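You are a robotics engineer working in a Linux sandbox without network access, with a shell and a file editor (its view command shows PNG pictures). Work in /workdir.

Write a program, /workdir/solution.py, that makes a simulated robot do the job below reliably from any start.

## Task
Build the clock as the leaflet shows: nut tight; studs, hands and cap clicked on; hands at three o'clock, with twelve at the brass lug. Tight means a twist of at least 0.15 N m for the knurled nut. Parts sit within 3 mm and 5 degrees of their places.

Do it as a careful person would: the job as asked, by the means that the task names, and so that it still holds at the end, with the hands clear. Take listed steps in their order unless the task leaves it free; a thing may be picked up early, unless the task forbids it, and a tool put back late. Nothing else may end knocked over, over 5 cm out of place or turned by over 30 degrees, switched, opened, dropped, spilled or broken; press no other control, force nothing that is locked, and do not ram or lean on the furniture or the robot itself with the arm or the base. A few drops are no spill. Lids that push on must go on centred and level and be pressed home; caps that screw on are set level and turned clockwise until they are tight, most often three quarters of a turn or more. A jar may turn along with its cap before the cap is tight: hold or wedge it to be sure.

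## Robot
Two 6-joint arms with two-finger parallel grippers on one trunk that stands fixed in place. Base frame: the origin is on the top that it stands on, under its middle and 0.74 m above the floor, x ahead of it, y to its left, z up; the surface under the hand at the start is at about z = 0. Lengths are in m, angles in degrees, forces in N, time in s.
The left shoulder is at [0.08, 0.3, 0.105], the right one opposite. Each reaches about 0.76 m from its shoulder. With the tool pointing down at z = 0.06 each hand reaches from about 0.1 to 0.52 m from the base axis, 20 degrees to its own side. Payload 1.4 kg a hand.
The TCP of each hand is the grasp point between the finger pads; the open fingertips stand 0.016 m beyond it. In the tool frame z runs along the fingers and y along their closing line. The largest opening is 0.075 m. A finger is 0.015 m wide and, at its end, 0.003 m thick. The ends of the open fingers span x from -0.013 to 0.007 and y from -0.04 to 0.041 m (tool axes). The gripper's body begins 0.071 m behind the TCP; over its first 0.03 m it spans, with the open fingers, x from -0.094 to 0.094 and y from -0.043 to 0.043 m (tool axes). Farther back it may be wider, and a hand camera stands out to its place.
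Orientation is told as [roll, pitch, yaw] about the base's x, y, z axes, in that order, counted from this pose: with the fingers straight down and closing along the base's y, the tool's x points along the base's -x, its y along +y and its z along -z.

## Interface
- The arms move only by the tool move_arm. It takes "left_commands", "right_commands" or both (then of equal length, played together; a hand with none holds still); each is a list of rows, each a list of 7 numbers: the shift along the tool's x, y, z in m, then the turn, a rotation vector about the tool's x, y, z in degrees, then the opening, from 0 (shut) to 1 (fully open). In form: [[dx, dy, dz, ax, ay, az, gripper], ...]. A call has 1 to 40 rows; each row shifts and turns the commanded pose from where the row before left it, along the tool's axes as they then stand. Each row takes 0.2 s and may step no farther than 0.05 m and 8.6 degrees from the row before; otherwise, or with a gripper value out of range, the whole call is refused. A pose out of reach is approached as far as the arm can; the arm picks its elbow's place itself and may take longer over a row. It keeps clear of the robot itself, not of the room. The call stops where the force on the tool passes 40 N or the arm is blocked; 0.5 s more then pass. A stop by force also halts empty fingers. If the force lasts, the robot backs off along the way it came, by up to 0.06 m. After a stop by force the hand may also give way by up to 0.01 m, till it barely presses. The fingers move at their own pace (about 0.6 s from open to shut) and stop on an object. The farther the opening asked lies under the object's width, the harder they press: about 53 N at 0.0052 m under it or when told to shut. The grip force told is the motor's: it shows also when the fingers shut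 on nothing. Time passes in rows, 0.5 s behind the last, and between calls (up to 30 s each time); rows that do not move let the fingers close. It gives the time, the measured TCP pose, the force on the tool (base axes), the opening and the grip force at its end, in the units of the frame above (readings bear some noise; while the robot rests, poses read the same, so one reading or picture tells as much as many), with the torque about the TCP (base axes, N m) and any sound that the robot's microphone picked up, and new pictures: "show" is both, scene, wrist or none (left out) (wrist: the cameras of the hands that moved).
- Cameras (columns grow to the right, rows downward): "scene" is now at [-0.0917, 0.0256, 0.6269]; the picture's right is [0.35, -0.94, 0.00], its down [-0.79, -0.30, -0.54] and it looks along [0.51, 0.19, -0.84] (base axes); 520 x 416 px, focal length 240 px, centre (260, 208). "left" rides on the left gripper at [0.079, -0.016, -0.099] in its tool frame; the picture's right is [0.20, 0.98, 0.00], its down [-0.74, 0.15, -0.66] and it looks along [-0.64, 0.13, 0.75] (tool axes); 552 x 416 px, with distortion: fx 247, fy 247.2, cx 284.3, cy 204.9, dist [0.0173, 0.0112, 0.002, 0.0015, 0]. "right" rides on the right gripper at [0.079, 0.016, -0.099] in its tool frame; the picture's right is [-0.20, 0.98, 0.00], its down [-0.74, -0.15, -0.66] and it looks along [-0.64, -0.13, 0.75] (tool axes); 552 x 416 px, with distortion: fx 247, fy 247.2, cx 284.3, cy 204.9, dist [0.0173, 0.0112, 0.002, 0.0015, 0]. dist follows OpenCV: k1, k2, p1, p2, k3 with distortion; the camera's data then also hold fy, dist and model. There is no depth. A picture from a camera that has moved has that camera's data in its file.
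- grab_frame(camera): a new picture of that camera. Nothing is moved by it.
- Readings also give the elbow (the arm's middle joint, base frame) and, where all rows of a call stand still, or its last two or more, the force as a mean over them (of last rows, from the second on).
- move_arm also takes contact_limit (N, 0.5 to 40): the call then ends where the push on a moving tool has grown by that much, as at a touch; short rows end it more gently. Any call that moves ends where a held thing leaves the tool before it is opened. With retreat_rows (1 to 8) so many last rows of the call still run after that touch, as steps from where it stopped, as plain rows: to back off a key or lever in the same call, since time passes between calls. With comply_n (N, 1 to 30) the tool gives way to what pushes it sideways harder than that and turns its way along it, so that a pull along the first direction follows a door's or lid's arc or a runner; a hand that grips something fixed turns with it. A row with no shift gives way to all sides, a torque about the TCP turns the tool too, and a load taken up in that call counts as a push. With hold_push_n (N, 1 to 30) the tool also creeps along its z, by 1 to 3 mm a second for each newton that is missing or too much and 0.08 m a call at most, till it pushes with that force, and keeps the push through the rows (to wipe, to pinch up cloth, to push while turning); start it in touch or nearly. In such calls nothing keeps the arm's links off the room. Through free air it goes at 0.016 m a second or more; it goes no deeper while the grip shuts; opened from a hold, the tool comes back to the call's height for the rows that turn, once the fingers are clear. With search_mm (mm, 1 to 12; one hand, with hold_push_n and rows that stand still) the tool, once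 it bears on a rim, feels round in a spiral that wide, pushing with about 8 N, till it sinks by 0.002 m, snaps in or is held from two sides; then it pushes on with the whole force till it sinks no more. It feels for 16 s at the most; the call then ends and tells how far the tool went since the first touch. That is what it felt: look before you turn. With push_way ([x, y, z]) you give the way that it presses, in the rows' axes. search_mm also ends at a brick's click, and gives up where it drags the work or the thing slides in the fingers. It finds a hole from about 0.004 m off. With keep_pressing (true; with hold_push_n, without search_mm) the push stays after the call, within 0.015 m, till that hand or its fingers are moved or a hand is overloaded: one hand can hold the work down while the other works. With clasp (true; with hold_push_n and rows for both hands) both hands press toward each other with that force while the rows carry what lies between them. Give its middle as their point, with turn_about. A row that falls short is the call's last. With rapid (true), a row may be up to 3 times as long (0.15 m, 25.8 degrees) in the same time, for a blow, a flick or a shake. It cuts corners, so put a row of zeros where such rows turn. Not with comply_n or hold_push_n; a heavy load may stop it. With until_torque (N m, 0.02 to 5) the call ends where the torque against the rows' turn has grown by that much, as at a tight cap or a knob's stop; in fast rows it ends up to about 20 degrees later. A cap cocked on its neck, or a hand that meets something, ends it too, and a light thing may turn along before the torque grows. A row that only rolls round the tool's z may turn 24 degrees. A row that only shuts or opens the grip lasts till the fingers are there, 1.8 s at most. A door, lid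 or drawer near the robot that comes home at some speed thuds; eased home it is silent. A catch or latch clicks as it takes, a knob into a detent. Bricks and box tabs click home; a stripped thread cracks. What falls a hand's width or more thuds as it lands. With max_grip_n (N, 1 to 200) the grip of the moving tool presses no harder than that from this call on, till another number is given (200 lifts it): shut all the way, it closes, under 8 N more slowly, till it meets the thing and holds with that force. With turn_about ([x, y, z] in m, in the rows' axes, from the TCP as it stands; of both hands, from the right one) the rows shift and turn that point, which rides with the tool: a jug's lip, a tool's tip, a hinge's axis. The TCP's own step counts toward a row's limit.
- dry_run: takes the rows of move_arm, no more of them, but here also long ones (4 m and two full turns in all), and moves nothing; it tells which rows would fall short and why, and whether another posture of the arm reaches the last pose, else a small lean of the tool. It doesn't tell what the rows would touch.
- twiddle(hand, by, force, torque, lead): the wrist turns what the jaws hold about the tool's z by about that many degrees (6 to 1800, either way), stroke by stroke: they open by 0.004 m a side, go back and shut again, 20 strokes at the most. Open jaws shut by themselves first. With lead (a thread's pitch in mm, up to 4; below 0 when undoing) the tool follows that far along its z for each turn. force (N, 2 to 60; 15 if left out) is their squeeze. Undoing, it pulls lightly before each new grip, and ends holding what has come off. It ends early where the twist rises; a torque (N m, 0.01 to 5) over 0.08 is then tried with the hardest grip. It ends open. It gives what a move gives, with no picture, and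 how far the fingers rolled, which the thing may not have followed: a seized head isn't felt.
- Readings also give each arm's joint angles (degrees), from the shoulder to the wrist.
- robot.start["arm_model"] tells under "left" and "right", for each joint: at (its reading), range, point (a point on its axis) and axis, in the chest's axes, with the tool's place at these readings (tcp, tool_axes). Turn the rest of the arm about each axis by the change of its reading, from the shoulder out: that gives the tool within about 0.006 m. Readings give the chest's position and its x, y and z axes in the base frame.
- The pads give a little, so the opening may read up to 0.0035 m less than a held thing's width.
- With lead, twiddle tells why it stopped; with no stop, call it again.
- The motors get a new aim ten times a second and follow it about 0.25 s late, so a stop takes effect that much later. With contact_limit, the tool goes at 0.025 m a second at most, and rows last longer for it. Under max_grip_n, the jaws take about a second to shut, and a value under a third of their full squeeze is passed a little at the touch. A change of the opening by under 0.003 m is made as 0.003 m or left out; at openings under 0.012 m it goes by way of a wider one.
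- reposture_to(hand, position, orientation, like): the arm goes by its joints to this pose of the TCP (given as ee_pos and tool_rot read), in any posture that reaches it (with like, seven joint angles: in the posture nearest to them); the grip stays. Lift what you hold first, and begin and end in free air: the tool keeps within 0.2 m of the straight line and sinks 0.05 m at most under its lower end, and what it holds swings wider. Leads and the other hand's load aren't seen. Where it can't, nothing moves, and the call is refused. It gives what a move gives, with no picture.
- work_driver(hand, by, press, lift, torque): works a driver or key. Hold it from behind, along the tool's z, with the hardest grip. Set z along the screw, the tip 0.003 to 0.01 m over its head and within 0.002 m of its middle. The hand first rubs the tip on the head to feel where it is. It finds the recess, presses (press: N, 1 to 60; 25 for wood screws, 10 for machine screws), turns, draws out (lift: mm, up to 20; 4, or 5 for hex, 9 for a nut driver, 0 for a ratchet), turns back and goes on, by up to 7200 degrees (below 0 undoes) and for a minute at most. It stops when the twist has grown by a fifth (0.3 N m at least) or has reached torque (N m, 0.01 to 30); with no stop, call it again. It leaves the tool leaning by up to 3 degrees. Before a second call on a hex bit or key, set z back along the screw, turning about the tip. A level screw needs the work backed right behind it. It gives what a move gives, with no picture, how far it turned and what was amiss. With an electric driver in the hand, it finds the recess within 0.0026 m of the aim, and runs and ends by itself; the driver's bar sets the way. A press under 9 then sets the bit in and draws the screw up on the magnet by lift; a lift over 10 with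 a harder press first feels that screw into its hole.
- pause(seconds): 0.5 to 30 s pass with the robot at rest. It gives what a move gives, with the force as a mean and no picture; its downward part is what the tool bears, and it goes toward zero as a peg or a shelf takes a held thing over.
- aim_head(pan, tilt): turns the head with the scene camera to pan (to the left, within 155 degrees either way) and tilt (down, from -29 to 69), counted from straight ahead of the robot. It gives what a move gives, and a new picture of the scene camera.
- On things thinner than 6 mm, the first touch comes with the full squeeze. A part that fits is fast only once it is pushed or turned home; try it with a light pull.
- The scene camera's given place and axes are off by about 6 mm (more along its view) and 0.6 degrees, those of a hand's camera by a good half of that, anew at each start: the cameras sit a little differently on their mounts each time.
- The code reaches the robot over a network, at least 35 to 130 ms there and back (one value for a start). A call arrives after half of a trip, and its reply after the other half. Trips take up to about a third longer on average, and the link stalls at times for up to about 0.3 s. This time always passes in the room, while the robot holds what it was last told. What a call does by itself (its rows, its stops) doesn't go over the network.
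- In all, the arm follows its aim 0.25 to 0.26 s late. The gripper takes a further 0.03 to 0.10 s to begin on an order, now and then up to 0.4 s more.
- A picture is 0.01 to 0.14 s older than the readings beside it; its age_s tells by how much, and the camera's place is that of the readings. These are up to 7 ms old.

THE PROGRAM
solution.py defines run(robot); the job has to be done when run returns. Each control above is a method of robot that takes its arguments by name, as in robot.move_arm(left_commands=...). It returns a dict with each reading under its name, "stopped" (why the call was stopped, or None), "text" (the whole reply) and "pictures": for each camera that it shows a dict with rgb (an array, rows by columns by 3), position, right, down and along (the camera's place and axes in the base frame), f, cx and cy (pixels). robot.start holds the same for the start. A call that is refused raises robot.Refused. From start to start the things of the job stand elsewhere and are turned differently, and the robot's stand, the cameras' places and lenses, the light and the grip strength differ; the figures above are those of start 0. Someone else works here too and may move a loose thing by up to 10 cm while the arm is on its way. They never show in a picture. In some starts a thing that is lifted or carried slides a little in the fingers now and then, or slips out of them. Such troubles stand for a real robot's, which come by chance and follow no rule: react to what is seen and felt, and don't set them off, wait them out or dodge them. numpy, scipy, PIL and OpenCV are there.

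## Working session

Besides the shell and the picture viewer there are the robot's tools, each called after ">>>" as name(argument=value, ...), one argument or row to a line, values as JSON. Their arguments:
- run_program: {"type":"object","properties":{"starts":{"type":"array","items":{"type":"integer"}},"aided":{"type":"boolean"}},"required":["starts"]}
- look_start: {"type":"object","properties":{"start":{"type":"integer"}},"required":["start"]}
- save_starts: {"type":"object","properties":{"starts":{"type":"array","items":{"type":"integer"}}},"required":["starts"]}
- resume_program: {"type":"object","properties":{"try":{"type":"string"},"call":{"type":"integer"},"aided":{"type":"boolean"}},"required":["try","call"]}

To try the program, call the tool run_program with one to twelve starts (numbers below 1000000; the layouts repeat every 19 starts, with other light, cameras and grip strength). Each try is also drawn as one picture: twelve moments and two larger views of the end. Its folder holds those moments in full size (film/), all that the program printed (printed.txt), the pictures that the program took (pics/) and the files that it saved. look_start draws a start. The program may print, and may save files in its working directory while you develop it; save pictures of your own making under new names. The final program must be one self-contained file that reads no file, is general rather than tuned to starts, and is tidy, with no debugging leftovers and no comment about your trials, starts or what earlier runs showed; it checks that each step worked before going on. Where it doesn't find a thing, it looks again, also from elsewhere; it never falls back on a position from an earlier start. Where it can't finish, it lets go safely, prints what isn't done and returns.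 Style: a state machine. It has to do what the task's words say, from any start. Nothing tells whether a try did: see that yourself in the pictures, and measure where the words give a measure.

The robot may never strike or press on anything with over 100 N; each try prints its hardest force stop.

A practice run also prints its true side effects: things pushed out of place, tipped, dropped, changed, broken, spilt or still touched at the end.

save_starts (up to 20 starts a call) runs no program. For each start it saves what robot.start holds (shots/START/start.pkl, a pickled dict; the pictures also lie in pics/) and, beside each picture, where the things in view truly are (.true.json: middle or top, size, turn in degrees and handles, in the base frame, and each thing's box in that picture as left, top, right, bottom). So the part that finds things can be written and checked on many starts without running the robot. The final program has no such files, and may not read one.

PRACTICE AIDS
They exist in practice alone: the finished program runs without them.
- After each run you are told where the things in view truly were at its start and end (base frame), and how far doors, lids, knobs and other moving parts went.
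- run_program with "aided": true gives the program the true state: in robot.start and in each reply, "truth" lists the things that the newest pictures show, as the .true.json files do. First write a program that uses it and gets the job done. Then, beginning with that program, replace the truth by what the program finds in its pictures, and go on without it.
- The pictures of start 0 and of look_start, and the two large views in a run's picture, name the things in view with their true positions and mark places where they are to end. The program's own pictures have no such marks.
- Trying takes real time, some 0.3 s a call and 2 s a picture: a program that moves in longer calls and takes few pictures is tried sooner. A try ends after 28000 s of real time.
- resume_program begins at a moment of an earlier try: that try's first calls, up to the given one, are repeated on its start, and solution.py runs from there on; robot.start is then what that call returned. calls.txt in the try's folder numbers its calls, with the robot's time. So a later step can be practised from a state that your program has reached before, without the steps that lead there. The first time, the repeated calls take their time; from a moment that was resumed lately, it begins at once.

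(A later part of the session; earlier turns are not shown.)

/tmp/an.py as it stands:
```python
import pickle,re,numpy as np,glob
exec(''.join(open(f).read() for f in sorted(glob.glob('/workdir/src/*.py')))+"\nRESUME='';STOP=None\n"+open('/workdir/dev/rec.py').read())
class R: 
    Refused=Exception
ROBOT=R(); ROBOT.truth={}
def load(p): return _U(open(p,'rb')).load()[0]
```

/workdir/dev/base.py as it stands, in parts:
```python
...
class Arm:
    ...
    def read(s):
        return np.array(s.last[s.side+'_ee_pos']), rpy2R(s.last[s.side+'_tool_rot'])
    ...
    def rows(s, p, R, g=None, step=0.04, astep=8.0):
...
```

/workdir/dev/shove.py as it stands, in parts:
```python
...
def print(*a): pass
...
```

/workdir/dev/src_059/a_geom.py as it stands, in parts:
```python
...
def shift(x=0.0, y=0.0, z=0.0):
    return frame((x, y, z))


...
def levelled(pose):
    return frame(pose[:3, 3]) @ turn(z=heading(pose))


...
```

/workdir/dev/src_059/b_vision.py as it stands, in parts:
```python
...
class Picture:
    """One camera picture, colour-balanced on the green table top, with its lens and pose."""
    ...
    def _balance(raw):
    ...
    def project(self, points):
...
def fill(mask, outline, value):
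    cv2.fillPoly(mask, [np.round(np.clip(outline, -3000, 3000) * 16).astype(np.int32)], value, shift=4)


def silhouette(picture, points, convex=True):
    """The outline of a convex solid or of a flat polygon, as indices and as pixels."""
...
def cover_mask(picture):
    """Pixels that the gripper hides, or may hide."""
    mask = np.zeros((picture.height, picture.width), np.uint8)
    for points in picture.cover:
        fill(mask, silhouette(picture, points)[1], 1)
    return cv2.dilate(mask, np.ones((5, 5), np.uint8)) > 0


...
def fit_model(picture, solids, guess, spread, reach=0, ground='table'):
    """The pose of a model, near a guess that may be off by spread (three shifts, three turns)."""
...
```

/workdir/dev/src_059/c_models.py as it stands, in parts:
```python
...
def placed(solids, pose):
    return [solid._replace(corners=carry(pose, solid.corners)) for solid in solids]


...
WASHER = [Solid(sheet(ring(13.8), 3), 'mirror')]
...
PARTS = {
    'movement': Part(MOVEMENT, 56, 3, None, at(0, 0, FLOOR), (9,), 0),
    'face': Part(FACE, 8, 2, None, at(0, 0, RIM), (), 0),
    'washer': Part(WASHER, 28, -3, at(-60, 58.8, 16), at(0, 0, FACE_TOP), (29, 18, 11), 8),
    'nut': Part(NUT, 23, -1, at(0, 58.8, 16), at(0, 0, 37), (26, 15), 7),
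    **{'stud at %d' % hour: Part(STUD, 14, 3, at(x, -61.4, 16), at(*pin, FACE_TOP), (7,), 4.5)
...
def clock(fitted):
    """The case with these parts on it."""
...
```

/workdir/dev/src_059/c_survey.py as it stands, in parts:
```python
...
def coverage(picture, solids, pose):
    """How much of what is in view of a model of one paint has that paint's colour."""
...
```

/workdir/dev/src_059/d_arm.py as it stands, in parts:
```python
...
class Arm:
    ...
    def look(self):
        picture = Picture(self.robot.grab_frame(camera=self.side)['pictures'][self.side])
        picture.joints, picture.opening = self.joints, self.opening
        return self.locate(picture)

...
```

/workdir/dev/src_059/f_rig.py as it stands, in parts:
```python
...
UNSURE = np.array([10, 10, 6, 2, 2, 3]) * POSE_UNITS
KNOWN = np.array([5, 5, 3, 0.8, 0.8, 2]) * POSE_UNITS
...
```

View /tmp/m.png

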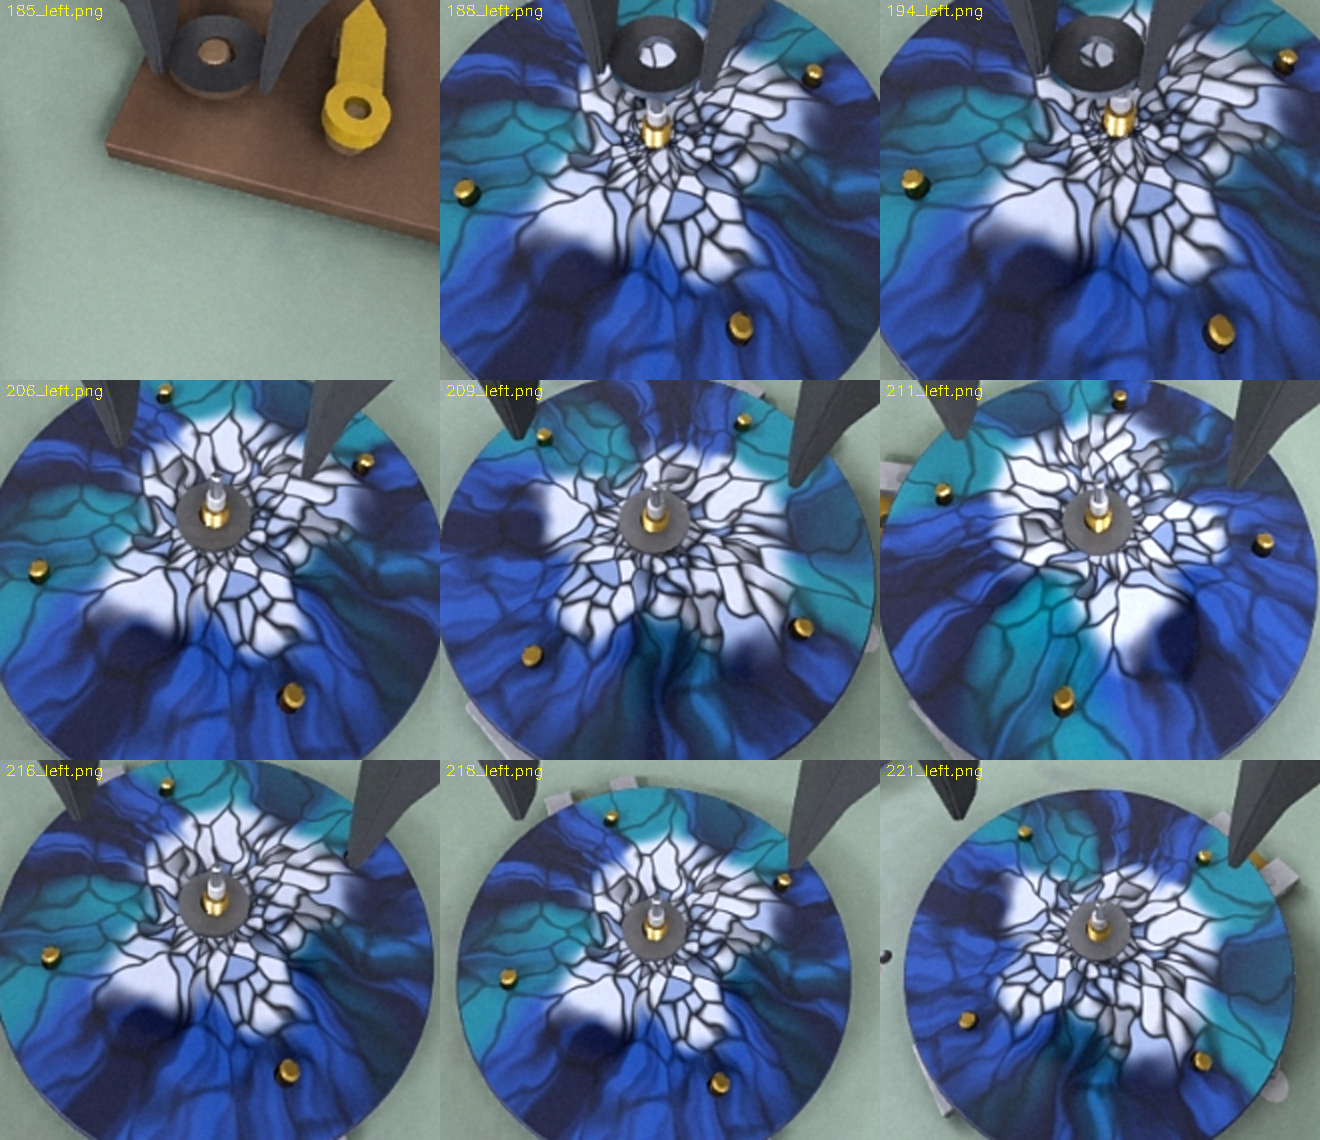

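```bash
cd /workdir && cat src/c_survey.py; sed -n '/^PAINTS/,/^$/p;/^class Picture/,/^def /p' src/b_vision.py | head -70; sed -n '/^WASHER/,+6p;/^PARTS/,/^}/p' src/c_models.py; python - <<'E'
import cv2,numpy as np
for n in (185,188,206,209,211,216,218):
    im=cv2.imread('/workdir/runs/059_start133/pics/%d_left.png'%n)[::-1,::-1,::-1]
    x,y={185:(107,15),188:(107,40),206:(107,82),209:(107,82),211:(110,82),216:(107,83),218:(108,95)}[n]
    c=im[::-1,::-1][30:220,170:390][::-1,::-1]
    print(n,c[y-1:y+2,x-4:x+5].reshape(-1,3).mean(0), np.percentile(im.mean(2),[50,75,90]))
E
```

```text
# ---------------------------------------------------------------- finding things roughly, by colour and outline

def colour_mask(picture, kind):
    """Where the picture shows one kind of surface."""
    rgb = picture.rgb + 2
    red, blue, light = np.log(rgb[..., 0] / rgb[..., 1]), np.log(rgb[..., 2] / rgb[..., 1]), rgb.mean(2)
    masks = {'brown': (red > 0.06) & (blue < -0.25) & (light > 30),
             'blue': (blue - red > 0.25) & (red < -0.2),
             'black': (light < 62) & (abs(red) < 0.2) & (abs(blue + 0.1) < 0.25),
             'white': (light > 85) & (abs(red - 0.01) < 0.085) & (blue > -0.22),
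             'mirror': (abs(light - 62) < 30) & (abs(red - 0.02) < 0.11) & (abs(blue + 0.14) < 0.12),
             'brass': (abs(red - 0.22) < 0.24) & (blue < -0.62),
             'yellow': (abs(red - 0.18) < 0.15) & (blue < -0.8) & (light > 55),
             'red': red > 0.65}
    return masks[kind] & ~cover_mask(picture)


def find_outline(picture, kind, outline, height, headings=(0,), area=(0, 0.66, -0.42, 0.48), cell=3 * MM):
    """Scores and poses at which an outline (mm) at this height is filled and its surroundings are not; best first."""
    reach = int(np.abs(outline).max() * 1.42 * MM / cell) + 8
    xs, ys = (np.arange(low - reach * cell, high + reach * cell, cell) for low, high in (area[:2], area[2:]))
    pixels = picture.project(np.stack(np.meshgrid(xs, ys, [height * MM], indexing='ij'), -1)[:, :, 0])
    plan = picture.sample(pixels, colour_mask(picture, kind).astype(np.float32)) * picture.inside(pixels)
    scores = []
    for yaw in headings:
        inner = np.zeros((2 * reach + 1, 2 * reach + 1), np.uint8)
        fill(inner, (outline @ rotation((0, 0, yaw))[:2, :2].T * MM / cell)[:, ::-1] + reach, 1)
        outer = cv2.dilate(inner, cv2.getStructuringElement(cv2.MORPH_ELLIPSE, (13, 13))) - inner
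        scores.append(cv2.filter2D(plan, -1, inner / inner.sum() - outer / outer.sum())[reach:-reach, reach:-reach])
    best, found = np.max(scores, 0), []
    for _ in range(4):
        i, j = np.unravel_index(best.argmax(), best.shape)
        yaw = headings[np.argmax([score[i, j] for score in scores])]
        found.append((float(best[i, j]), shift(xs[i + reach], ys[j + reach]) @ turn(z=yaw)))
        cv2.circle(best, (int(j), int(i)), reach // 2, -1, -1)
    return found


def coverage(picture, solids, pose):
    """How much of what is in view of a model of one paint has that paint's colour."""
    mask = np.zeros((picture.height, picture.width), np.uint8)
    for solid in placed(solids, pose):
        fill(mask, silhouette(picture, solid.corners)[1], 1)
    shown = (cv2.erode(mask, np.ones((3, 3), np.uint8)) > 0) & ~cover_mask(picture)
    return float(colour_mask(picture, solids[0].paint)[shown].sum() / max(shown.sum(), 30))


def find_part(picture, name, ground, around, radius):
    """Scores and poses at which a small part may lie on a flat top at this height."""
    model = PARTS[name].model
    corners = np.vstack([solid.corners for solid in model]) / MM
    outline = cv2.convexHull(corners[:, :2].astype(np.float32))[:, 0]
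    headings = np.arange(0, 360, 10) * DEG if name in HANDS else [0]
    area = (np.array([-radius, radius]) + around[:2, None]).ravel()
    found = find_outline(picture, model[0].paint, outline, ground / MM + 0.7 * corners[:, 2].max(), headings, area,
                         1.5 * MM)
    return [(score, resting(name, shift(z=ground) @ pose)) for score, pose in found]


OUTLINES = {'case': ('brown', ring(73), 20, [0]),
            'board': ('brown', BOARD_OUTLINE, BOARD_TOP, np.arange(-180, 0, 3) * DEG),
            'face': ('blue', ring(85), 36, [0]),
            'movement': ('black', oblong(-33, 33, -30, 30), 10, np.arange(0, 90, 15) * DEG),
            'leaflet': ('white', oblong(0, 30, -215, 215), 0, np.arange(-30, 31, 2) * DEG)}
class Picture:
    """One camera picture, colour-balanced on the green table top, with its lens and pose."""

    def __init__(self, data):
        self.pose = frame(data['position'], square_up([data['right'], data['down'], data['along']]))
        self.focal = np.array([data['f'], data.get('fy', data['f'])], float)
        self.middle = np.array([data['cx'], data['cy']]) - 0.5
        self.lens = np.array(data.get('dist', [0] * 5), float)
        raw = np.asarray(data['rgb'], np.float32)
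        self.height, self.width = raw.shape[:2]
        self.rgb = cv2.GaussianBlur(raw * self._balance(raw), (0, 0), 0.6)
        self.cover = []
        self._slopes = None

    @staticmethod
    def _balance(raw):
        pixels = cv2.blur(raw, (5, 5))[::4, ::4].reshape(-1, 3) + 1
        tint = np.log(pixels[:, [0, 2]] / pixels[:, [1]])
        green = (pixels[:, 1] > 45) & (tint.sum(1) < -0.25) & (tint.max(1) < 0.02) & (tint.min(1) > -0.55)
        if green.sum() < 200:
            return np.ones(3, np.float32)
        return (PAINT['table'] / np.median(pixels[green] / pixels[green][:, [1]], 0)
                / np.percentile(pixels[green, 1], 70)).astype(np.float32)

    def project(self, points):
        local = (np.asarray(points, float) - self.pose[:3, 3]) @ self.pose[:3, :3]
        x, y = np.moveaxis(local[..., :2] / np.maximum(local[..., 2:], 0.005), -1, 0)
        k1, k2, p1, p2, k3 = self.lens
        r2 = np.minimum(x * x + y * y, 4)
        gain = 1 + r2 * (k1 + r2 * (k2 + r2 * k3))
        return np.stack([x * gain + 2 * p1 * x * y + p2 * (r2 + 2 * x * x),
                         y * gain + 2 * p2 * x * y + p1 * (r2 + 2 * y * y)], -1) * self.focal + self.middle

    def inside(self, pixels, border=3):
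        return ((pixels >= border) & (pixels < [self.width - border, self.height - border])).all(-1)

    def sample(self, pixels, image=None):
        grid = pixels.astype(np.float32)
        return cv2.remap(self.rgb if image is None else image, grid[..., 0], grid[..., 1],
                         cv2.INTER_LINEAR, borderMode=cv2.BORDER_REPLICATE)

    def slopes(self):
        """Colour gradients along columns and rows, relative to the local brightness."""
        if self._slopes is None:
            soft = cv2.GaussianBlur(self.rgb, (0, 0), 1.2)
            level = soft.mean(2, keepdims=True) + 8
            self._slopes = np.dstack([np.gradient(soft, axis=1), np.gradient(soft, axis=0)]) / level
        return self._slopes


# ---------------------------------------------------------------- fitting models to pictures

Solid = namedtuple('Solid', 'corners paint traced convex', defaults=(True, True))
Edges = namedtuple('Edges', 'points pixels normals probes paints')
Fit = namedtuple('Fit', 'pose quality count weight')


def fill(mask, outline, value):
WASHER = [Solid(sheet(ring(13.8), 3), 'mirror')]
NUT = [Solid(cylinder(11.3, 0, 6), 'brass')]
STUD = [Solid(domed(6.8, 0, 8.8, 5.5, 10), 'brass')]
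HOUR_HAND = clock_hand('yellow', 42, 30, 6)
MINUTE_HAND = clock_hand('red', 68, 55.5, 4.5)
CAP = [Solid(domed(6.2, 0, 6.7, 5.1, 8.3), 'white')]

PARTS = {
    'movement': Part(MOVEMENT, 56, 3, None, at(0, 0, FLOOR), (9,), 0),
    'face': Part(FACE, 8, 2, None, at(0, 0, RIM), (), 0),
    'washer': Part(WASHER, 28, -3, at(-60, 58.8, 16), at(0, 0, FACE_TOP), (29, 18, 11), 8),
    'nut': Part(NUT, 23, -1, at(0, 58.8, 16), at(0, 0, 37), (26, 15), 7),
    **{'stud at %d' % hour: Part(STUD, 14, 3, at(x, -61.4, 16), at(*pin, FACE_TOP), (7,), 4.5)
       for hour, x, pin in zip((12, 3, 6, 9), (-66, -22, 22, 66), PINS)},
    'hour hand': Part(HOUR_HAND, 16, 1.5, at(-70, 18.4, 16), at(0, 0, COLLAR_TOP, -90), (18, 7), 5),
    'minute hand': Part(MINUTE_HAND, 16, 1.5, at(60, -21.4, 16, 180), at(0, 0, SLEEVE_TOP), (11,), 4.5),
    'cap': Part(CAP, 12, 2.5, at(60, 58.8, 16), at(0, 0, 58), (5,), 3.5)}
HANDS = ('hour hand', 'minute hand')
BLADES = {'hour hand': (12, [22]), 'minute hand': (9, [24, 46])}
"""The width of a hand's blade, and how far from the hub the fingers can take it."""
POINTED = ('movement', *HANDS)
STUDS = tuple(name for name, part in PARTS.items() if part.model is STUD)
LIES = {'nut': (0, [88]), 'cap': (2.3, [88, 139, 180]), **dict.fromkeys(STUDS, (3.1, [88, 180]))}
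"""The parts that can topple: the radius of the bore that marks their underside, and the tilts they can rest at."""


def middle_of(name):
    return UP * max(solid.corners[:, 2].max() for solid in PARTS[name].model) / 2


def toppled(name, point, yaw, tip):
    """The pose of a part with its middle above a point of a flat top, tipped by this angle toward yaw."""
    pose = turn(z=yaw) @ turn(y=tip) @ frame(-middle_of(name))
    return frame(point - UP * carry(pose, PARTS[name].model[0].corners)[:, 2].min()) @ pose


def resting(name, place):
    """The pose of a part on a flat top: a hand tips over until its point touches."""
    droop = {'hour hand': 3.5 * DEG, 'minute hand': 2 * DEG}.get(name, 0.0)
    return levelled(place) @ shift(z=8 * MM * droop) @ turn(y=droop)


def clock(fitted):
    """The case with these parts on it."""
    def seated(name):
        return placed(PARTS[name].model, PARTS[name].seat) if name in fitted else []

    def spindle(index, low):
        piece = placed(SPINDLE, PARTS['movement'].seat)[index]
        return [piece._replace(corners=np.maximum(piece.corners, (-1, -1, low * MM)))]

    if 'face' not in fitted:
        return CLAMPS + TUB + GUIDES + RIM_BAND + seated('movement') + CASE_PINS
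    solids = seated('face')
    for name, (x, y) in zip(STUDS, PINS):
        solids += seated(name) or [Solid(domed(2.8, FACE_TOP, PIN_TOP - 0.5, 1.8, PIN_TOP + 0.5, x, y), 'brass')]
    solids += seated('washer') + (seated('nut') or spindle(0, 37 if 'washer' in fitted else FACE_TOP))
    solids += seated('hour hand') or spindle(1, COLLAR_TOP)
    return solids + seated('minute hand') + (seated('cap') or spindle(2, 58 if 'minute hand' in fitted else 0))


def fingertips(opening):
    """The ends of both fingers, in the tool frame."""
    corners = [(6.5, 0, 13.5), (5, 0, 15), (-5.4, 0, 15), (6.5, 2.4, 13.5), (5, 2.4, 15), (-5.4, 2.4, 15),
               (6.5, 0, -10), (-26.8, 0, -10), (5.9, 7, -10), (-26.8, 9, -10)]
    return [Solid(np.array([(x, side * (opening / 2 / MM + 0.2 + y), z) for x, y, z in corners]) * MM, 'black')
            for side in (-1, 1)]


def gripper_shape(opening, tips=True):
    """Convex pieces of the gripper, in the tool frame."""
    pieces = [block(-90, 20, -65, 65, -100, -58)]
    sections = [(-10, -28, 9), (-30, -46, 16), (-60, -60, 27)]
    for side in (-1, 1):
        for pair in zip(sections, sections[1:]):
            pieces.append(np.array([(x, side * (opening / 2 / MM + y), z) for z, far, thick in pair
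                                    for x in (7, far) for y in (0, thick)]) * MM)
    return pieces + [solid.corners for solid in fingertips(opening) if tips]

185 [70.81481481 71.37037037 76.2962963 ] [119.33333333 154.66666667 168.66666667]
188 [46.85185185 47.33333333 51.85185185] [142.33333333 164.33333333 180.66666667]
206 [92.25925926 89.55555556 91.44444444] [142.66666667 166.         183.        ]
209 [97.55555556 95.96296296 99.92592593] [143.         172.33333333 195.66666667]
211 [107.81481481 104.51851852 107.74074074] [156. 181. 200.]
216 [90.11111111 89.14814815 92.14814815] [136.66666667 161.33333333 178.        ]
218 [ 98.2962963   97.2962963  101.11111111] [143.33333333 169.         187.66666667]
```

```bash
cd /workdir && python - <<'E'
import glob,re,collections,numpy as np
D=collections.defaultdict(list)
for f in sorted(glob.glob('runs/*/log.txt')):
    n=int(f.split('/')[1][:3])
    if n<26: continue
    for l in open(f):
        m=re.match(r'\[(\d+)\] inspect (.+?) (\d\.\d\d) (-?\d\.\d\d) \[',l)
        if m: D[re.sub(r' at \d+','',m[2])].append((float(m[3]),float(m[4]),f.split('/')[1],m[1]))
for k,v in D.items():
    a=np.array([x[:2] for x in v]); print(k,len(v),'quality',np.percentile(a[:,0],[0,5,25,50,100]).round(2),'covered',np.percentile(a[:,1],[0,5,25,50,100]).round(2))
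    print('   low:',[x for x in sorted(v,key=lambda x:x[1])[:8]])
E
ls -d runs/*/ | wc -l; for d in runs/*/; do [ -f $d/rec.pkl ] && [ -d $d/pics ] && echo $d; done | cut -c6-8 | uniq -c | tr '\n' ' '; sed -n '/^PAINT/,/^$/p' src/*.py; grep -n "mirror" src/*.py; sed -n '/^def support/,/^def turnings/p;/^def _agree/,/^def /p' src/b_vision.py | head -5; sed -n 135,216p src/b_vision.py
```

```text
movement 97 quality [0.83 0.85 0.87 0.88 0.92] covered [0.68 0.71 0.72 0.73 0.92]
   low: [(0.83, 0.68, '041_start60', '90'), (0.84, 0.69, '041_start64', '116'), (0.85, 0.7, '036_start31', '139'), (0.85, 0.7, '043_start78', '93'), (0.85, 0.7, '052_start118', '111'), (0.86, 0.71, '032_start25', '86'), (0.86, 0.71, '032_start26', '77'), (0.86, 0.71, '037_start42', '140')]
washer 78 quality [0.38 0.43 0.48 0.52 0.61] covered [0.66 0.67 0.69 0.7  0.73]
   low: [(0.45, 0.66, '052_start118', '198'), (0.4, 0.67, '037_start49', '151'), (0.39, 0.67, '038_start52', '170'), (0.56, 0.67, '041_start61', '184'), (0.49, 0.67, '041_start64', '219'), (0.59, 0.67, '041_start70', '169'), (0.59, 0.67, '043_start80', '163'), (0.48, 0.68, '028_start6', '159')]
nut 80 quality [0.43 0.5  0.67 0.73 0.87] covered [0.11 0.74 0.77 0.78 0.8 ]
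   low: [(0.43, 0.11, '041_start60', '250'), (0.7, 0.62, '032_start20', '265'), (0.8, 0.66, '028_start5', '224'), (0.66, 0.73, '037_start42', '348'), (0.61, 0.74, '028_start13', '317'), (0.66, 0.74, '043_start80', '284'), (0.74, 0.75, '034_start35', '312'), (0.75, 0.75, '037_start49', '283')]
stud 300 quality [0.62 0.69 0.76 0.81 0.91] covered [0.52 0.61 0.65 0.68 0.84]
   low: [(0.79, 0.52, '041_start64', '523'), (0.79, 0.55, '041_start64', '603'), (0.83, 0.58, '028_start6', '316'), (0.85, 0.58, '034_start20', '690'), (0.86, 0.59, '034_start35', '486'), (0.8, 0.59, '043_start82', '338'), (0.71, 0.6, '034_start20', '729'), (0.81, 0.6, '034_start34', '418')]
hour hand 76 quality [0.37 0.85 0.88 0.89 0.94] covered [0.62 0.7  0.73 0.74 0.87]
   low: [(0.37, 0.62, '028_start17', '578'), (0.85, 0.7, '031_start17', '579'), (0.85, 0.7, '037_start49', '514'), (0.85, 0.7, '038_start46', '564'), (0.85, 0.7, '041_start61', '545'), (0.86, 0.71, '038_start58', '557'), (0.86, 0.71, '041_start55', '707'), (0.86, 0.71, '043_start74', '624')]
minute hand 74 quality [0.94 0.95 0.96 0.97 0.99] covered [0.79 0.8  0.81 0.82 0.97]
   low: [(0.94, 0.79, '032_start25', '594'), (0.94, 0.79, '034_start33', '732'), (0.94, 0.79, '043_start80', '549'), (0.95, 0.8, '032_start22', '762'), (0.95, 0.8, '034_start28', '615'), (0.95, 0.8, '037_start39', '589'), (0.95, 0.8, '037_start40', '619'), (0.95, 0.8, '038_start54', '834')]
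cap 73 quality [0.85 0.87 0.92 0.94 1.  ] covered [0.58 0.89 0.92 0.93 0.95]
   low: [(0.94, 0.58, '041_start63', '680'), (0.87, 0.85, '041_start64', '836'), (0.94, 0.86, '028_start13', '666'), (0.94, 0.88, '038_start59', '649'), (0.92, 0.89, '028_start6', '692'), (0.93, 0.89, '032_start36', '737'), (0.93, 0.89, '041_start70', '693'), (0.9, 0.9, '034_start27', '700')]
248
      1 006       2 007       1 008       1 009       1 010       2 011       1 012       1 013       1 014       1 015       1 016       1 017       1 018       1 019       1 020       1 021       1 022       2 023       1 024       1 025       8 026      12 027      12 028       1 029       1 030       1 031      12 032      10 034       2 036      12 037      12 038       1 039       1 040      12 041       4 042      12 043      10 044       7 045       8 046       6 048       6 049       6 050       4 052       6 054       4 055       5 056       1 057       1 058 PAINT = {name: np.array(rgb, float) for name, rgb in dict(
    table=(118, 135, 103), wood=(132, 109, 69), wall=(104, 93, 60), floor=(100, 80, 50), dark=(44, 33, 22),
    grey=(120, 122, 109), brass=(112, 85, 24), black=(42, 43, 38), blue=(28, 54, 76), hole=(30, 33, 27),
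    board=(83, 65, 43), edge=(60, 56, 38), white=(155, 159, 142), steel=(85, 89, 78), red=(145, 43, 35),
    yellow=(165, 138, 40), orange=(134, 91, 46), mirror=(60, 62, 56)).items()}

src/c_models.py:8:    yellow=(165, 138, 40), orange=(134, 91, 46), mirror=(60, 62, 56)).items()}
src/c_models.py:83:WASHER = [Solid(sheet(ring(13.8), 3), 'mirror')]
src/c_survey.py:12:             'mirror': (abs(light - 62) < 30) & (abs(red - 0.02) < 0.11) & (abs(blue + 0.14) < 0.12),
src/d_arm.py:172:        mirror = np.sign(self.axes[0, 2])
src/d_arm.py:173:        seed = np.array([mirror * bearing, 0.5, 1.6, pitch - 2.1, np.pi / 2 - mirror * swerve, mirror * roll])
def support(picture, solids, pose):
    """How much more of a model's outline lies right on plain edges than would by chance."""
    edges = visible_edges(picture, solids, pose)
    if edges is None:
        return 0.0
    level = colours.mean(2)
    step = profile[:, :-4] - profile[:, 4:]
    before, here, after = step[:, :-2], step[:, 1:-1], step[:, 2:]
    strength = here / ((level[:, 1:-5] + level[:, 5:-1]) / 2 + 8)
    where = steps[3:-3] + 0.25 * (before - after) / np.minimum(before + after - 2 * here, -1e-6)
    plain = np.where((here >= before) & (here > after), np.clip(strength / 0.4, 0, 1), 0)
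    best = np.argmax(plain ** 2 * np.exp(-0.5 * np.minimum((where / window) ** 2, 50)), 1)
    rows = np.arange(len(best))
    return np.clip(where[rows, best], -50, 50), plain[rows, best]


def slide(picture, edges, reach):
    """The shift in the picture, within reach pixels, that best lays the edges on it, and its score."""
    slopes = np.pad(picture.slopes(), ((reach, reach), (reach, reach), (0, 0)))
    total = np.zeros((2 * reach + 1, 2 * reach + 1), np.float32)
    chosen = np.arange(0, len(edges.pixels), 1 + len(edges.pixels) // 250)
    for i in chosen:
        column, row = np.round(edges.pixels[i]).astype(int)
        weights = -np.outer(edges.normals[i], edges.probes[i]).ravel().astype(np.float32)
        total += np.clip(slopes[row:row + 2 * reach + 1, column:column + 2 * reach + 1] @ weights / 0.14, 0, 1)
    row, column = np.unravel_index(total.argmax(), total.shape)
    return np.array([column - reach, row - reach], float), total.max() / len(chosen)


def fit_model(picture, solids, guess, spread, reach=0, ground='table'):
    """The pose of a model, near a guess that may be off by spread (three shifts, three turns)."""
    spread = np.asarray(spread, float)
    step = np.zeros(6)

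    def linearise(edges):
        pixels = picture.project(carry(nudge(guess, step * spread), edges.points))
        moved = [picture.project(carry(nudge(guess, (step + 0.01 * unit) * spread), edges.points))
                 for unit in np.eye(6)]
        return pixels, np.stack(moved, -1) / 0.01 - pixels[..., None] / 0.01

    if reach:
        edges = visible_edges(picture, solids, guess, ground)
        if edges is None:
            return Fit(guess, 0.0, 0, np.zeros((6, 6)))
        offset, _ = slide(picture, edges, reach)
        motion = linearise(edges)[1].mean(0)
        step = motion.T @ np.linalg.solve(motion @ motion.T + 0.25 * np.eye(2), offset)
    for window in (10, 7) * (reach >= 20) + (4, 3, 2, 1.5, 1, 1):
        edges = visible_edges(picture, solids, nudge(guess, step * spread), ground)
        if edges is None:
            return Fit(guess, 0.0, 0, np.zeros((6, 6)))
        pixels, motion = linearise(edges)
        offsets, plain = edge_offsets(picture, edges, pixels, window)
        rates = np.einsum('nk,nkj->nj', edges.normals, motion)
        change = np.zeros(6)
        for _ in range(5):
            misfit = offsets - rates @ change
            weights = plain ** 2 / (1 + (misfit / (0.6 * window)) ** 2) ** 2
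            weight = rates.T * weights @ rates
            change = np.linalg.solve(weight + np.eye(6), rates.T @ (weights * offsets) - step)
        step = step + change
    quality = float(np.mean(np.minimum(1.5 * plain, 1) * (np.abs(misfit) < 1.2)))
    return Fit(nudge(guess, step * spread), quality, len(plain), weight / np.outer(spread, spread))


def support(picture, solids, pose):
    """How much more of a model's outline lies right on plain edges than would by chance."""
    edges = visible_edges(picture, solids, pose)
    if edges is None:
        return 0.0
    offsets, plain = edge_offsets(picture, edges, edges.pixels, 1.5)
    return float(np.sum(np.minimum(1.5 * plain, 1) * np.exp(-0.5 * (offsets / 0.6) ** 2) - 0.3))


def recognise(picture, solids, guesses, spread, reach, ground='table'):
    """The best fit from the three most promising of many guesses."""
    def promise(guess):
        edges = visible_edges(picture, solids, guess, ground)
        return 0 if edges is None else slide(picture, edges, reach)[1] * min(1, len(edges.pixels) / 20)

    guesses = sorted(guesses, key=promise, reverse=True)[:3]
    return max((fit_model(picture, solids, guess, spread, reach, ground) for guess in guesses),
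               key=lambda fit: fit.quality)


def turnings(pose, step, span=180):
    return [pose @ turn(z=angle * DEG) for angle in np.arange(-span, span, step)]
```

```bash
cd /workdir && cat dev/show.py | head -40; cat > /tmp/ds.py <<'E'
exec(open('/tmp/an.py').read())
import json,os
from PIL import Image
def pictures_of(d):
    rec=pickle.load(open(d+'/rec.pkl','rb'))
    files=sorted((f for f in glob.glob(d+'/pics/*.png') if not f.split('/')[-1].startswith('000')),key=lambda p:int(p.split('/')[-1].split('_')[0]))
    calls=[(rec['base']+i+1,c) for i,(n,kw,r) in enumerate(rec['calls']) for c in r['pictures']]
    if len(files)!=len(calls): return rec,None
    return rec,{n:f for (n,c),f in zip(calls,files)}
def pic(f,look=None):
    j=json.load(open(f[:-4]+'.json')); j['rgb']=np.array(Image.open(f).convert('RGB'))
    p=Picture(j)
    if look: p.pose,p.cover=look['pose'],[c.astype(float) for c in look['cover']]
    return p
E
python - <<'E'
exec(open('/tmp/ds.py').read())
print(open('/workdir/runs/059_start133/pics/206_left.json').read())
for d in ('/workdir/runs/041_start61','/workdir/runs/028_start6'):
    rec,m=pictures_of(d); print(d, m and len(m), m and list(m.items())[:3], list(rec['looks'])[:3])
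E
grep -n "CHECK_FACE\|face lies\|INSPECT washer\|inspect washer\|clock " runs/041_start61/log.txt | head -12 | cut -c1-160
```

```text
from core import *
import argparse
a=argparse.ArgumentParser(); a.add_argument('run'); a.add_argument('calls',type=int,nargs='+'); a.add_argument('-c',type=int,default=3); a.add_argument('-s',type=float,default=2.5); a.add_argument('-b',type=int,nargs=4); a.add_argument('-n',action='store_true'); a.add_argument('-w',type=int,nargs='+'); a.add_argument('-p',type=int,default=15)
a=a.parse_args(); r=Rec(a.run)
save('a.png',grid([r.show(c,a.s,[] if a.n else a.w,box=None if a.b is None else np.array(a.b),pad=a.p) for c in a.calls],a.c))
{"position": [0.2077, 0.1826, 0.2039], "right": [0.3697, 0.9291, -0.013], "down": [0.7087, -0.2728, 0.6506], "along": [0.6009, -0.2498, -0.7593], "f": 247.0, "cx": 284.3, "cy": 204.9, "fy": 247.2, "dist": [0.0173, 0.0112, 0.002, 0.0015, 0], "model": "radial", "age_s": 0.033}
/workdir/runs/041_start61 121 [(3, '/workdir/runs/041_start61/pics/004_scene.png'), (5, '/workdir/runs/041_start61/pics/007_left.png'), (7, '/workdir/runs/041_start61/pics/009_left.png')] [5, 7, 9]
/workdir/runs/028_start6 127 [(3, '/workdir/runs/028_start6/pics/004_scene.png'), (5, '/workdir/runs/028_start6/pics/006_right.png'), (7, '/workdir/runs/028_start6/pics/009_right.png')] [5, 7, 9]
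96:[69] clock 0.76 [-0.2   0.58 -0.15 -0.03  0.1   0.13] T<[357. 150.  21.] -90.0 0 [ 0. 41.]>
101:[72] clock 0.78 [-0.15 -0.33 -0.15 -0.08  0.04 -0.07] T<[357. 150.  21.] -90.0 0 [ 0. 41.]>
107:[77] clock 0.78 [-0.3  -0.12 -0.57 -0.   -0.02 -0.11] T<[357. 150.  21.] -90.0 0 [ 0. 41.]>
111:[80] clock 0.76 [-0.16 -0.02 -0.27 -0.03  0.01 -0.01] T<[357. 150.  21.] -90.0 0 [ 0. 41.]>
115:[83] clock 0.78 [-0.09 -0.12 -0.26  0.   -0.01 -0.12] T<[357. 150.  21.] -90.0 0 [ 0. 41.]>
119:[86] clock 0.79 [-0.22  0.09 -0.3  -0.01 -0.01 -0.07] T<[357. 150.  21.] -90.0 0 [ 0. 41.]>
123:[89] clock 0.78 [-0.01 -0.24 -0.24 -0.    0.03 -0.12] T<[357. 150.  21.] -90.0 0 [ 0. 41.]>
130:[97] clock 0.83 [-0.52  0.37  0.41 -0.11  0.09 -0.03] T<[357. 150.  21.] -90.0 0 [ 0. 41.]>
175:[141] ===== CHECK_FACE face t=235
179:[143] face lies [ 0.7 -0.1 24.8] [0.1 0.2 0.4]
207:[167] clock 0.89 [ 1.37  1.09 -0.96  0.02  0.08  0.32] T<[357. 150.  21.] -90.0 0 [ 0. 41.]>
216:[172] clock 0.88 [-0.27  0.01 -1.01  0.07  0.04  0.  ] T<[357. 150.  21.] -90.0 0 [ 0. 41.]>
```

```bash
cd /workdir && cat > /tmp/w1.py <<'E'
exec(open('/tmp/ds.py').read())
out=[]
for d in sorted(glob.glob('/workdir/runs/0[2-5]*')):
    if int(d.split('/')[-1][:3])<26 or not os.path.exists(d+'/rec.pkl'): continue
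    L=open(d+'/log.txt').read()
    a=re.findall(r'\[(\d+)\] face lies',L); b=re.findall(r'\[(\d+)\] inspect washer',L)
    if not (a and b): continue
    rec,m=pictures_of(d)
    if not m: continue
    for lab,c in ((0,int(a[-1])),(1,int(b[0]))):
        fits=[f for f in rec['fits'] if f['call']==c]
        if not fits or c not in rec['looks']: continue
        p=pic(m[c],rec['looks'][c])
        if lab==0:
            f=max(fits,key=lambda f:f['fit'][1]); case=levelled(f['fit'][0]); case[2,3]=0
            fit=fit_model(p,clock(['movement','face']),case,KNOWN,10); case=fit.pose
            if fit.quality<0.5: continue
        else: case=fits[0]['fit'][0]
        out.append((d.split('/')[-1],lab,m[c],p.pose,p.cover,case))
for n in (206,209,211,216,218,221):
    f='/workdir/runs/059_start133/pics/%d_left.png'%n; p=pic(f)
    fit=fit_model(p,clock(['movement','face']),shift(0.287,0.151),UNSURE*2,40); fit=fit_model(p,clock(['movement','face']),fit.pose,KNOWN,10); print(n,fit.quality)
    out.append(('133',1,f,p.pose,[],fit.pose))
pickle.dump(out,open('/tmp/washer.pkl','wb')); print(len(out),sum(o[1] for o in out))
E
python /tmp/w1.py; cat > /tmp/w2.py <<'E'
exec(open('/tmp/ds.py').read())
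out=pickle.load(open('/tmp/washer.pkl','rb')); rows=[]; tiles={0:[],1:[]}
for d,lab,f,pose,cover,case in out:
    p=pic(f); p.pose,p.cover=pose,cover; seat=case@PARTS['washer'].seat
    mask=np.zeros((p.height,p.width),np.uint8)
    for s in placed(WASHER,seat): fill(mask,silhouette(p,s.corners)[1],1)
    shown=(cv2.erode(mask,np.ones((3,3),np.uint8))>0)&~cover_mask(p)
    px=p.rgb[shown]+2; light=px.mean(1); red,blue=np.log(px[:,0]/px[:,1]),np.log(px[:,2]/px[:,1])
    grey=(abs(red-0.02)<0.11)&(abs(blue+0.14)<0.12); med=np.median(light[grey]) if grey.any() else 0
    rows.append((lab,coverage(p,WASHER,seat),med,np.median(red),np.median(blue),grey.mean(),*[(grey&(abs(np.log(light/med))<t)).mean() for t in (0.1,0.15,0.25)],(grey&(light>32)&(light<115)).mean()))
    u,v=p.project(seat[:3,3]).astype(int); t=np.zeros((56,56,3),np.uint8); c=cv2.imread(f)[max(v-28,0):v+28,max(u-28,0):u+28]; t[:c.shape[0],:c.shape[1]]=c; tiles[lab].append(t)
R_=np.array(rows)
for lab in (0,1):
    print('label',lab,(R_[:,0]==lab).sum(),' cov med red blue grey even.1 even.15 even.25 wide'); print(np.percentile(R_[R_[:,0]==lab][:-6 if lab else None,1:],[0,5,50,95,100],axis=0).round(2))
print(R_[-6:,1:].round(2))
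T=tiles[0][:40]+tiles[1][-40:]; cv2.imwrite('/tmp/m.png',cv2.resize(np.vstack([np.hstack(T[i:i+10]) for i in range(0,80,10)]),None,fx=2,fy=2))
E
python /tmp/w2.py
```

```text
206 0.8671390914576925
209 0.8514218151100326
211 0.9020424136546641
216 0.849410374232951
218 0.9004159787387861
221 0.8761161000134602
188 97
label 0 91  cov med red blue grey even.1 even.15 even.25 wide
[[  0.13  95.92  -0.05  -0.09   0.56   0.09   0.15   0.26   0.29]
 [  0.15  99.5   -0.05  -0.09   0.58   0.12   0.18   0.28   0.33]
 [  0.21 103.87  -0.04  -0.08   0.63   0.15   0.23   0.34   0.38]
 [  0.26 111.95  -0.04  -0.06   0.7    0.2    0.28   0.41   0.44]
 [  0.28 115.76  -0.04  -0.06   0.71   0.24   0.31   0.45   0.48]]
label 1 97  cov med red blue grey even.1 even.15 even.25 wide
[[ 0.66 54.75 -0.01 -0.19  0.76  0.38  0.49  0.61  0.7 ]
 [ 0.67 56.26 -0.01 -0.18  0.77  0.44  0.52  0.64  0.71]
 [ 0.7  62.08  0.01 -0.16  0.79  0.53  0.61  0.66  0.72]
 [ 0.72 66.59  0.02 -0.15  0.81  0.59  0.65  0.69  0.75]
 [ 0.73 70.24  0.02 -0.14  0.82  0.6   0.65  0.7   0.76]]
[[  0.08  88.58   0.02   0.03   0.14   0.05   0.07   0.08   0.09]
 [  0.04  94.5    0.01   0.05   0.09   0.05   0.07   0.07   0.07]
 [  0.01 102.03   0.01   0.04   0.1    0.05   0.06   0.07   0.06]
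 [  0.07  88.61   0.01   0.04   0.13   0.06   0.07   0.08   0.08]
 [  0.06  93.56   0.01   0.04   0.12   0.06   0.07   0.08   0.08]
 [  0.03  95.63   0.     0.06   0.1    0.06   0.08   0.08   0.08]]
```

View /tmp/m.png

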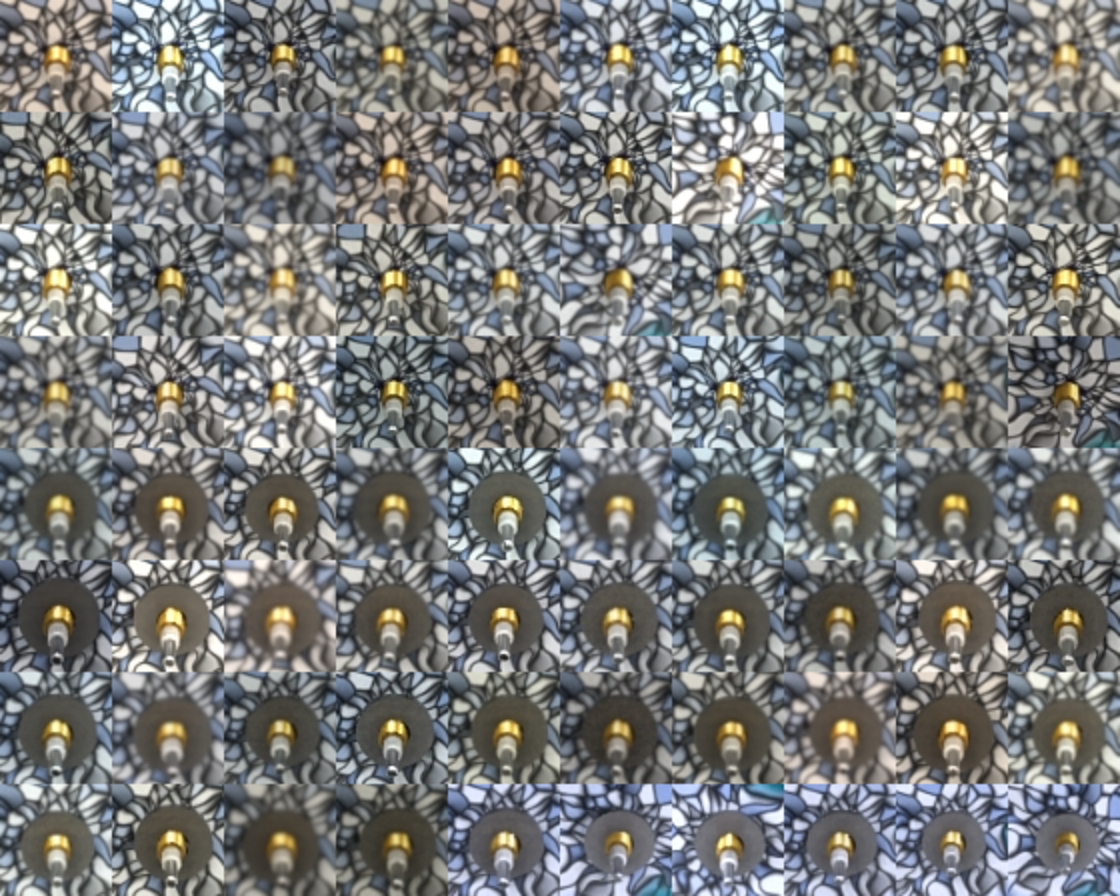

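```bash
cd /workdir && cat > /tmp/w3.py <<'E'
exec(open('/tmp/ds.py').read())
def stats(f):
    raw=np.array(Image.open(f).convert('RGB'),np.float32)
    px=cv2.blur(raw,(5,5))[::4,::4].reshape(-1,3)+1; tint=np.log(px[:,[0,2]]/px[:,[1]])
    green=(px[:,1]>45)&(tint.sum(1)<-0.25)&(tint.max(1)<0.02)&(tint.min(1)>-0.55)
    ok=(px[:,1]>60)&(px.max(1)<250)
    H,xe,ye=np.histogram2d(*tint[ok].T,bins=80,range=[[-.6,.2],[-.6,.2]]); H=cv2.GaussianBlur(H,(0,0),1.5); i,j=np.unravel_index(H.argmax(),H.shape)
    return green.sum(),xe[i]+.005,ye[j]+.005,np.percentile(px[ok&(abs(tint-(xe[i],ye[j])).max(1)<.04),1],70),Picture._balance(raw)
if __name__=='__main__':
  for n in (7,9,12,34,50,86,106,142,150,165,185,188,206,211,218): 
    s=stats('/workdir/runs/059_start133/pics/%03d_left.png'%n); print(n,s[0],np.round(s[1:4],2),s[4].round(2))
  rows={}
  for d in sorted(glob.glob('/workdir/runs/0*'))+sorted(glob.glob('/workdir/shots/*')):
    k=d.split('start')[-1].split('/')[-1]
    if k in rows or not os.path.exists(d+'/pics/000_left.png'): continue
    if 'runs' in d and os.path.exists(d+'/log.txt') and not open(d+'/log.txt').read().startswith('[0]'): continue
    rows[k]=[stats(d+'/pics/000_%s.png'%c)[:4] for c in ('left','right','scene')]
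  A=np.array(list(rows.values())); print(A.shape)
  for c in range(3):
    B=np.c_[A[:,c],A[:,c,1]+A[:,c,2]]; print(np.percentile(B,[0,2,10,50,90,98,100],axis=0).round(2).T)
  print([(k,c,np.round(v[c],2).tolist()) for k,v in rows.items() for c in range(3) if v[c][0]<2500][:20])
E
python /tmp/w3.py
```

```text
7 0 [ -0.12  -0.06 167.2 ] [1. 1. 1.]
9 3 [ -0.12  -0.06 183.44] [1. 1. 1.]
12 1 [ -0.12  -0.06 175.92] [1. 1. 1.]
34 0 [ -0.12  -0.06 172.56] [1. 1. 1.]
50 5 [ -0.12  -0.06 163.88] [1. 1. 1.]
86 1 [ -0.12  -0.07 174.12] [1. 1. 1.]
106 2 [ -0.12  -0.07 165.36] [1. 1. 1.]
142 2 [ -0.12  -0.06 201.48] [1. 1. 1.]
150 3 [ -0.12  -0.06 178.2 ] [1. 1. 1.]
165 3 [ -0.12  -0.06 181.2 ] [1. 1. 1.]
185 0 [ -0.12  -0.06 170.8 ] [1. 1. 1.]
188 7 [ -0.12  -0.06 177.6 ] [1. 1. 1.]
206 6 [ -0.12  -0.06 178.8 ] [1. 1. 1.]
211 16 [ -0.12  -0.06 193.16] [1. 1. 1.]
218 6 [ -0.12  -0.06 181.38] [1. 1. 1.]
(120, 3, 4)
[[   4.   2428.44 3411.8  4717.5  6407.9  6967.28 7184.  ]
 [  -0.19   -0.15   -0.12   -0.08   -0.02    0.05    0.1 ]
 [  -0.3    -0.28   -0.26   -0.21   -0.14   -0.07   -0.06]
 [ 125.41  129.68  140.32  161.74  188.22  205.1   219.28]
 [  -0.39   -0.37   -0.34   -0.3    -0.25   -0.03   -0.01]]
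[[1193.   4988.64 5621.5  6502.   7253.7  7539.44 7602.  ]
 [  -0.24   -0.18   -0.12   -0.08   -0.05   -0.02    0.  ]
 [  -0.3    -0.3    -0.28   -0.22   -0.18   -0.15   -0.07]
 [ 109.92  116.02  124.1   142.94  169.38  186.16  190.08]
 [  -0.38   -0.38   -0.35   -0.32   -0.28   -0.25   -0.1 ]]
[[ 319.   1076.48 2459.9  3687.5  4660.3  5065.08 5536.  ]
 [  -0.16   -0.13   -0.1     0.02    0.07    0.08    0.1 ]
 [  -0.27   -0.24   -0.18   -0.08   -0.05   -0.02    0.02]
 [ 124.4   131.84  142.81  159.68  183.82  204.36  206.08]
 [  -0.38   -0.34   -0.29   -0.06   -0.03   -0.      0.02]]
[('5', 2, [2309.0, 0.05, -0.07, 159.56]), ('12', 2, [319.0, 0.06, -0.03, 155.76]), ('16', 2, [2375.0, 0.05, -0.07, 168.3]), ('25', 2, [1725.0, 0.07, -0.06, 152.36]), ('40', 1, [1193.0, -0.06, -0.16, 133.44]), ('40', 2, [945.0, 0.07, -0.06, 198.8]), ('69', 2, [2118.0, 0.04, -0.06, 171.24]), ('71', 2, [2274.0, 0.06, -0.08, 176.11]), ('73', 2, [2465.0, 0.06, -0.06, 162.56]), ('80', 0, [2357.0, 0.1, -0.1, 184.88]), ('80', 2, [2222.0, 0.04, -0.05, 157.64]), ('102', 2, [770.0, 0.08, -0.08, 189.48]), ('109', 2, [2414.0, 0.07, -0.09, 170.4]), ('112', 0, [1910.0, -0.06, -0.18, 170.44]), ('121', 2, [2065.0, 0.05, -0.06, 166.34]), ('133', 0, [4.0, -0.12, -0.06, 189.48]), ('139', 2, [1291.0, 0.0, -0.02, 206.0])]
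```

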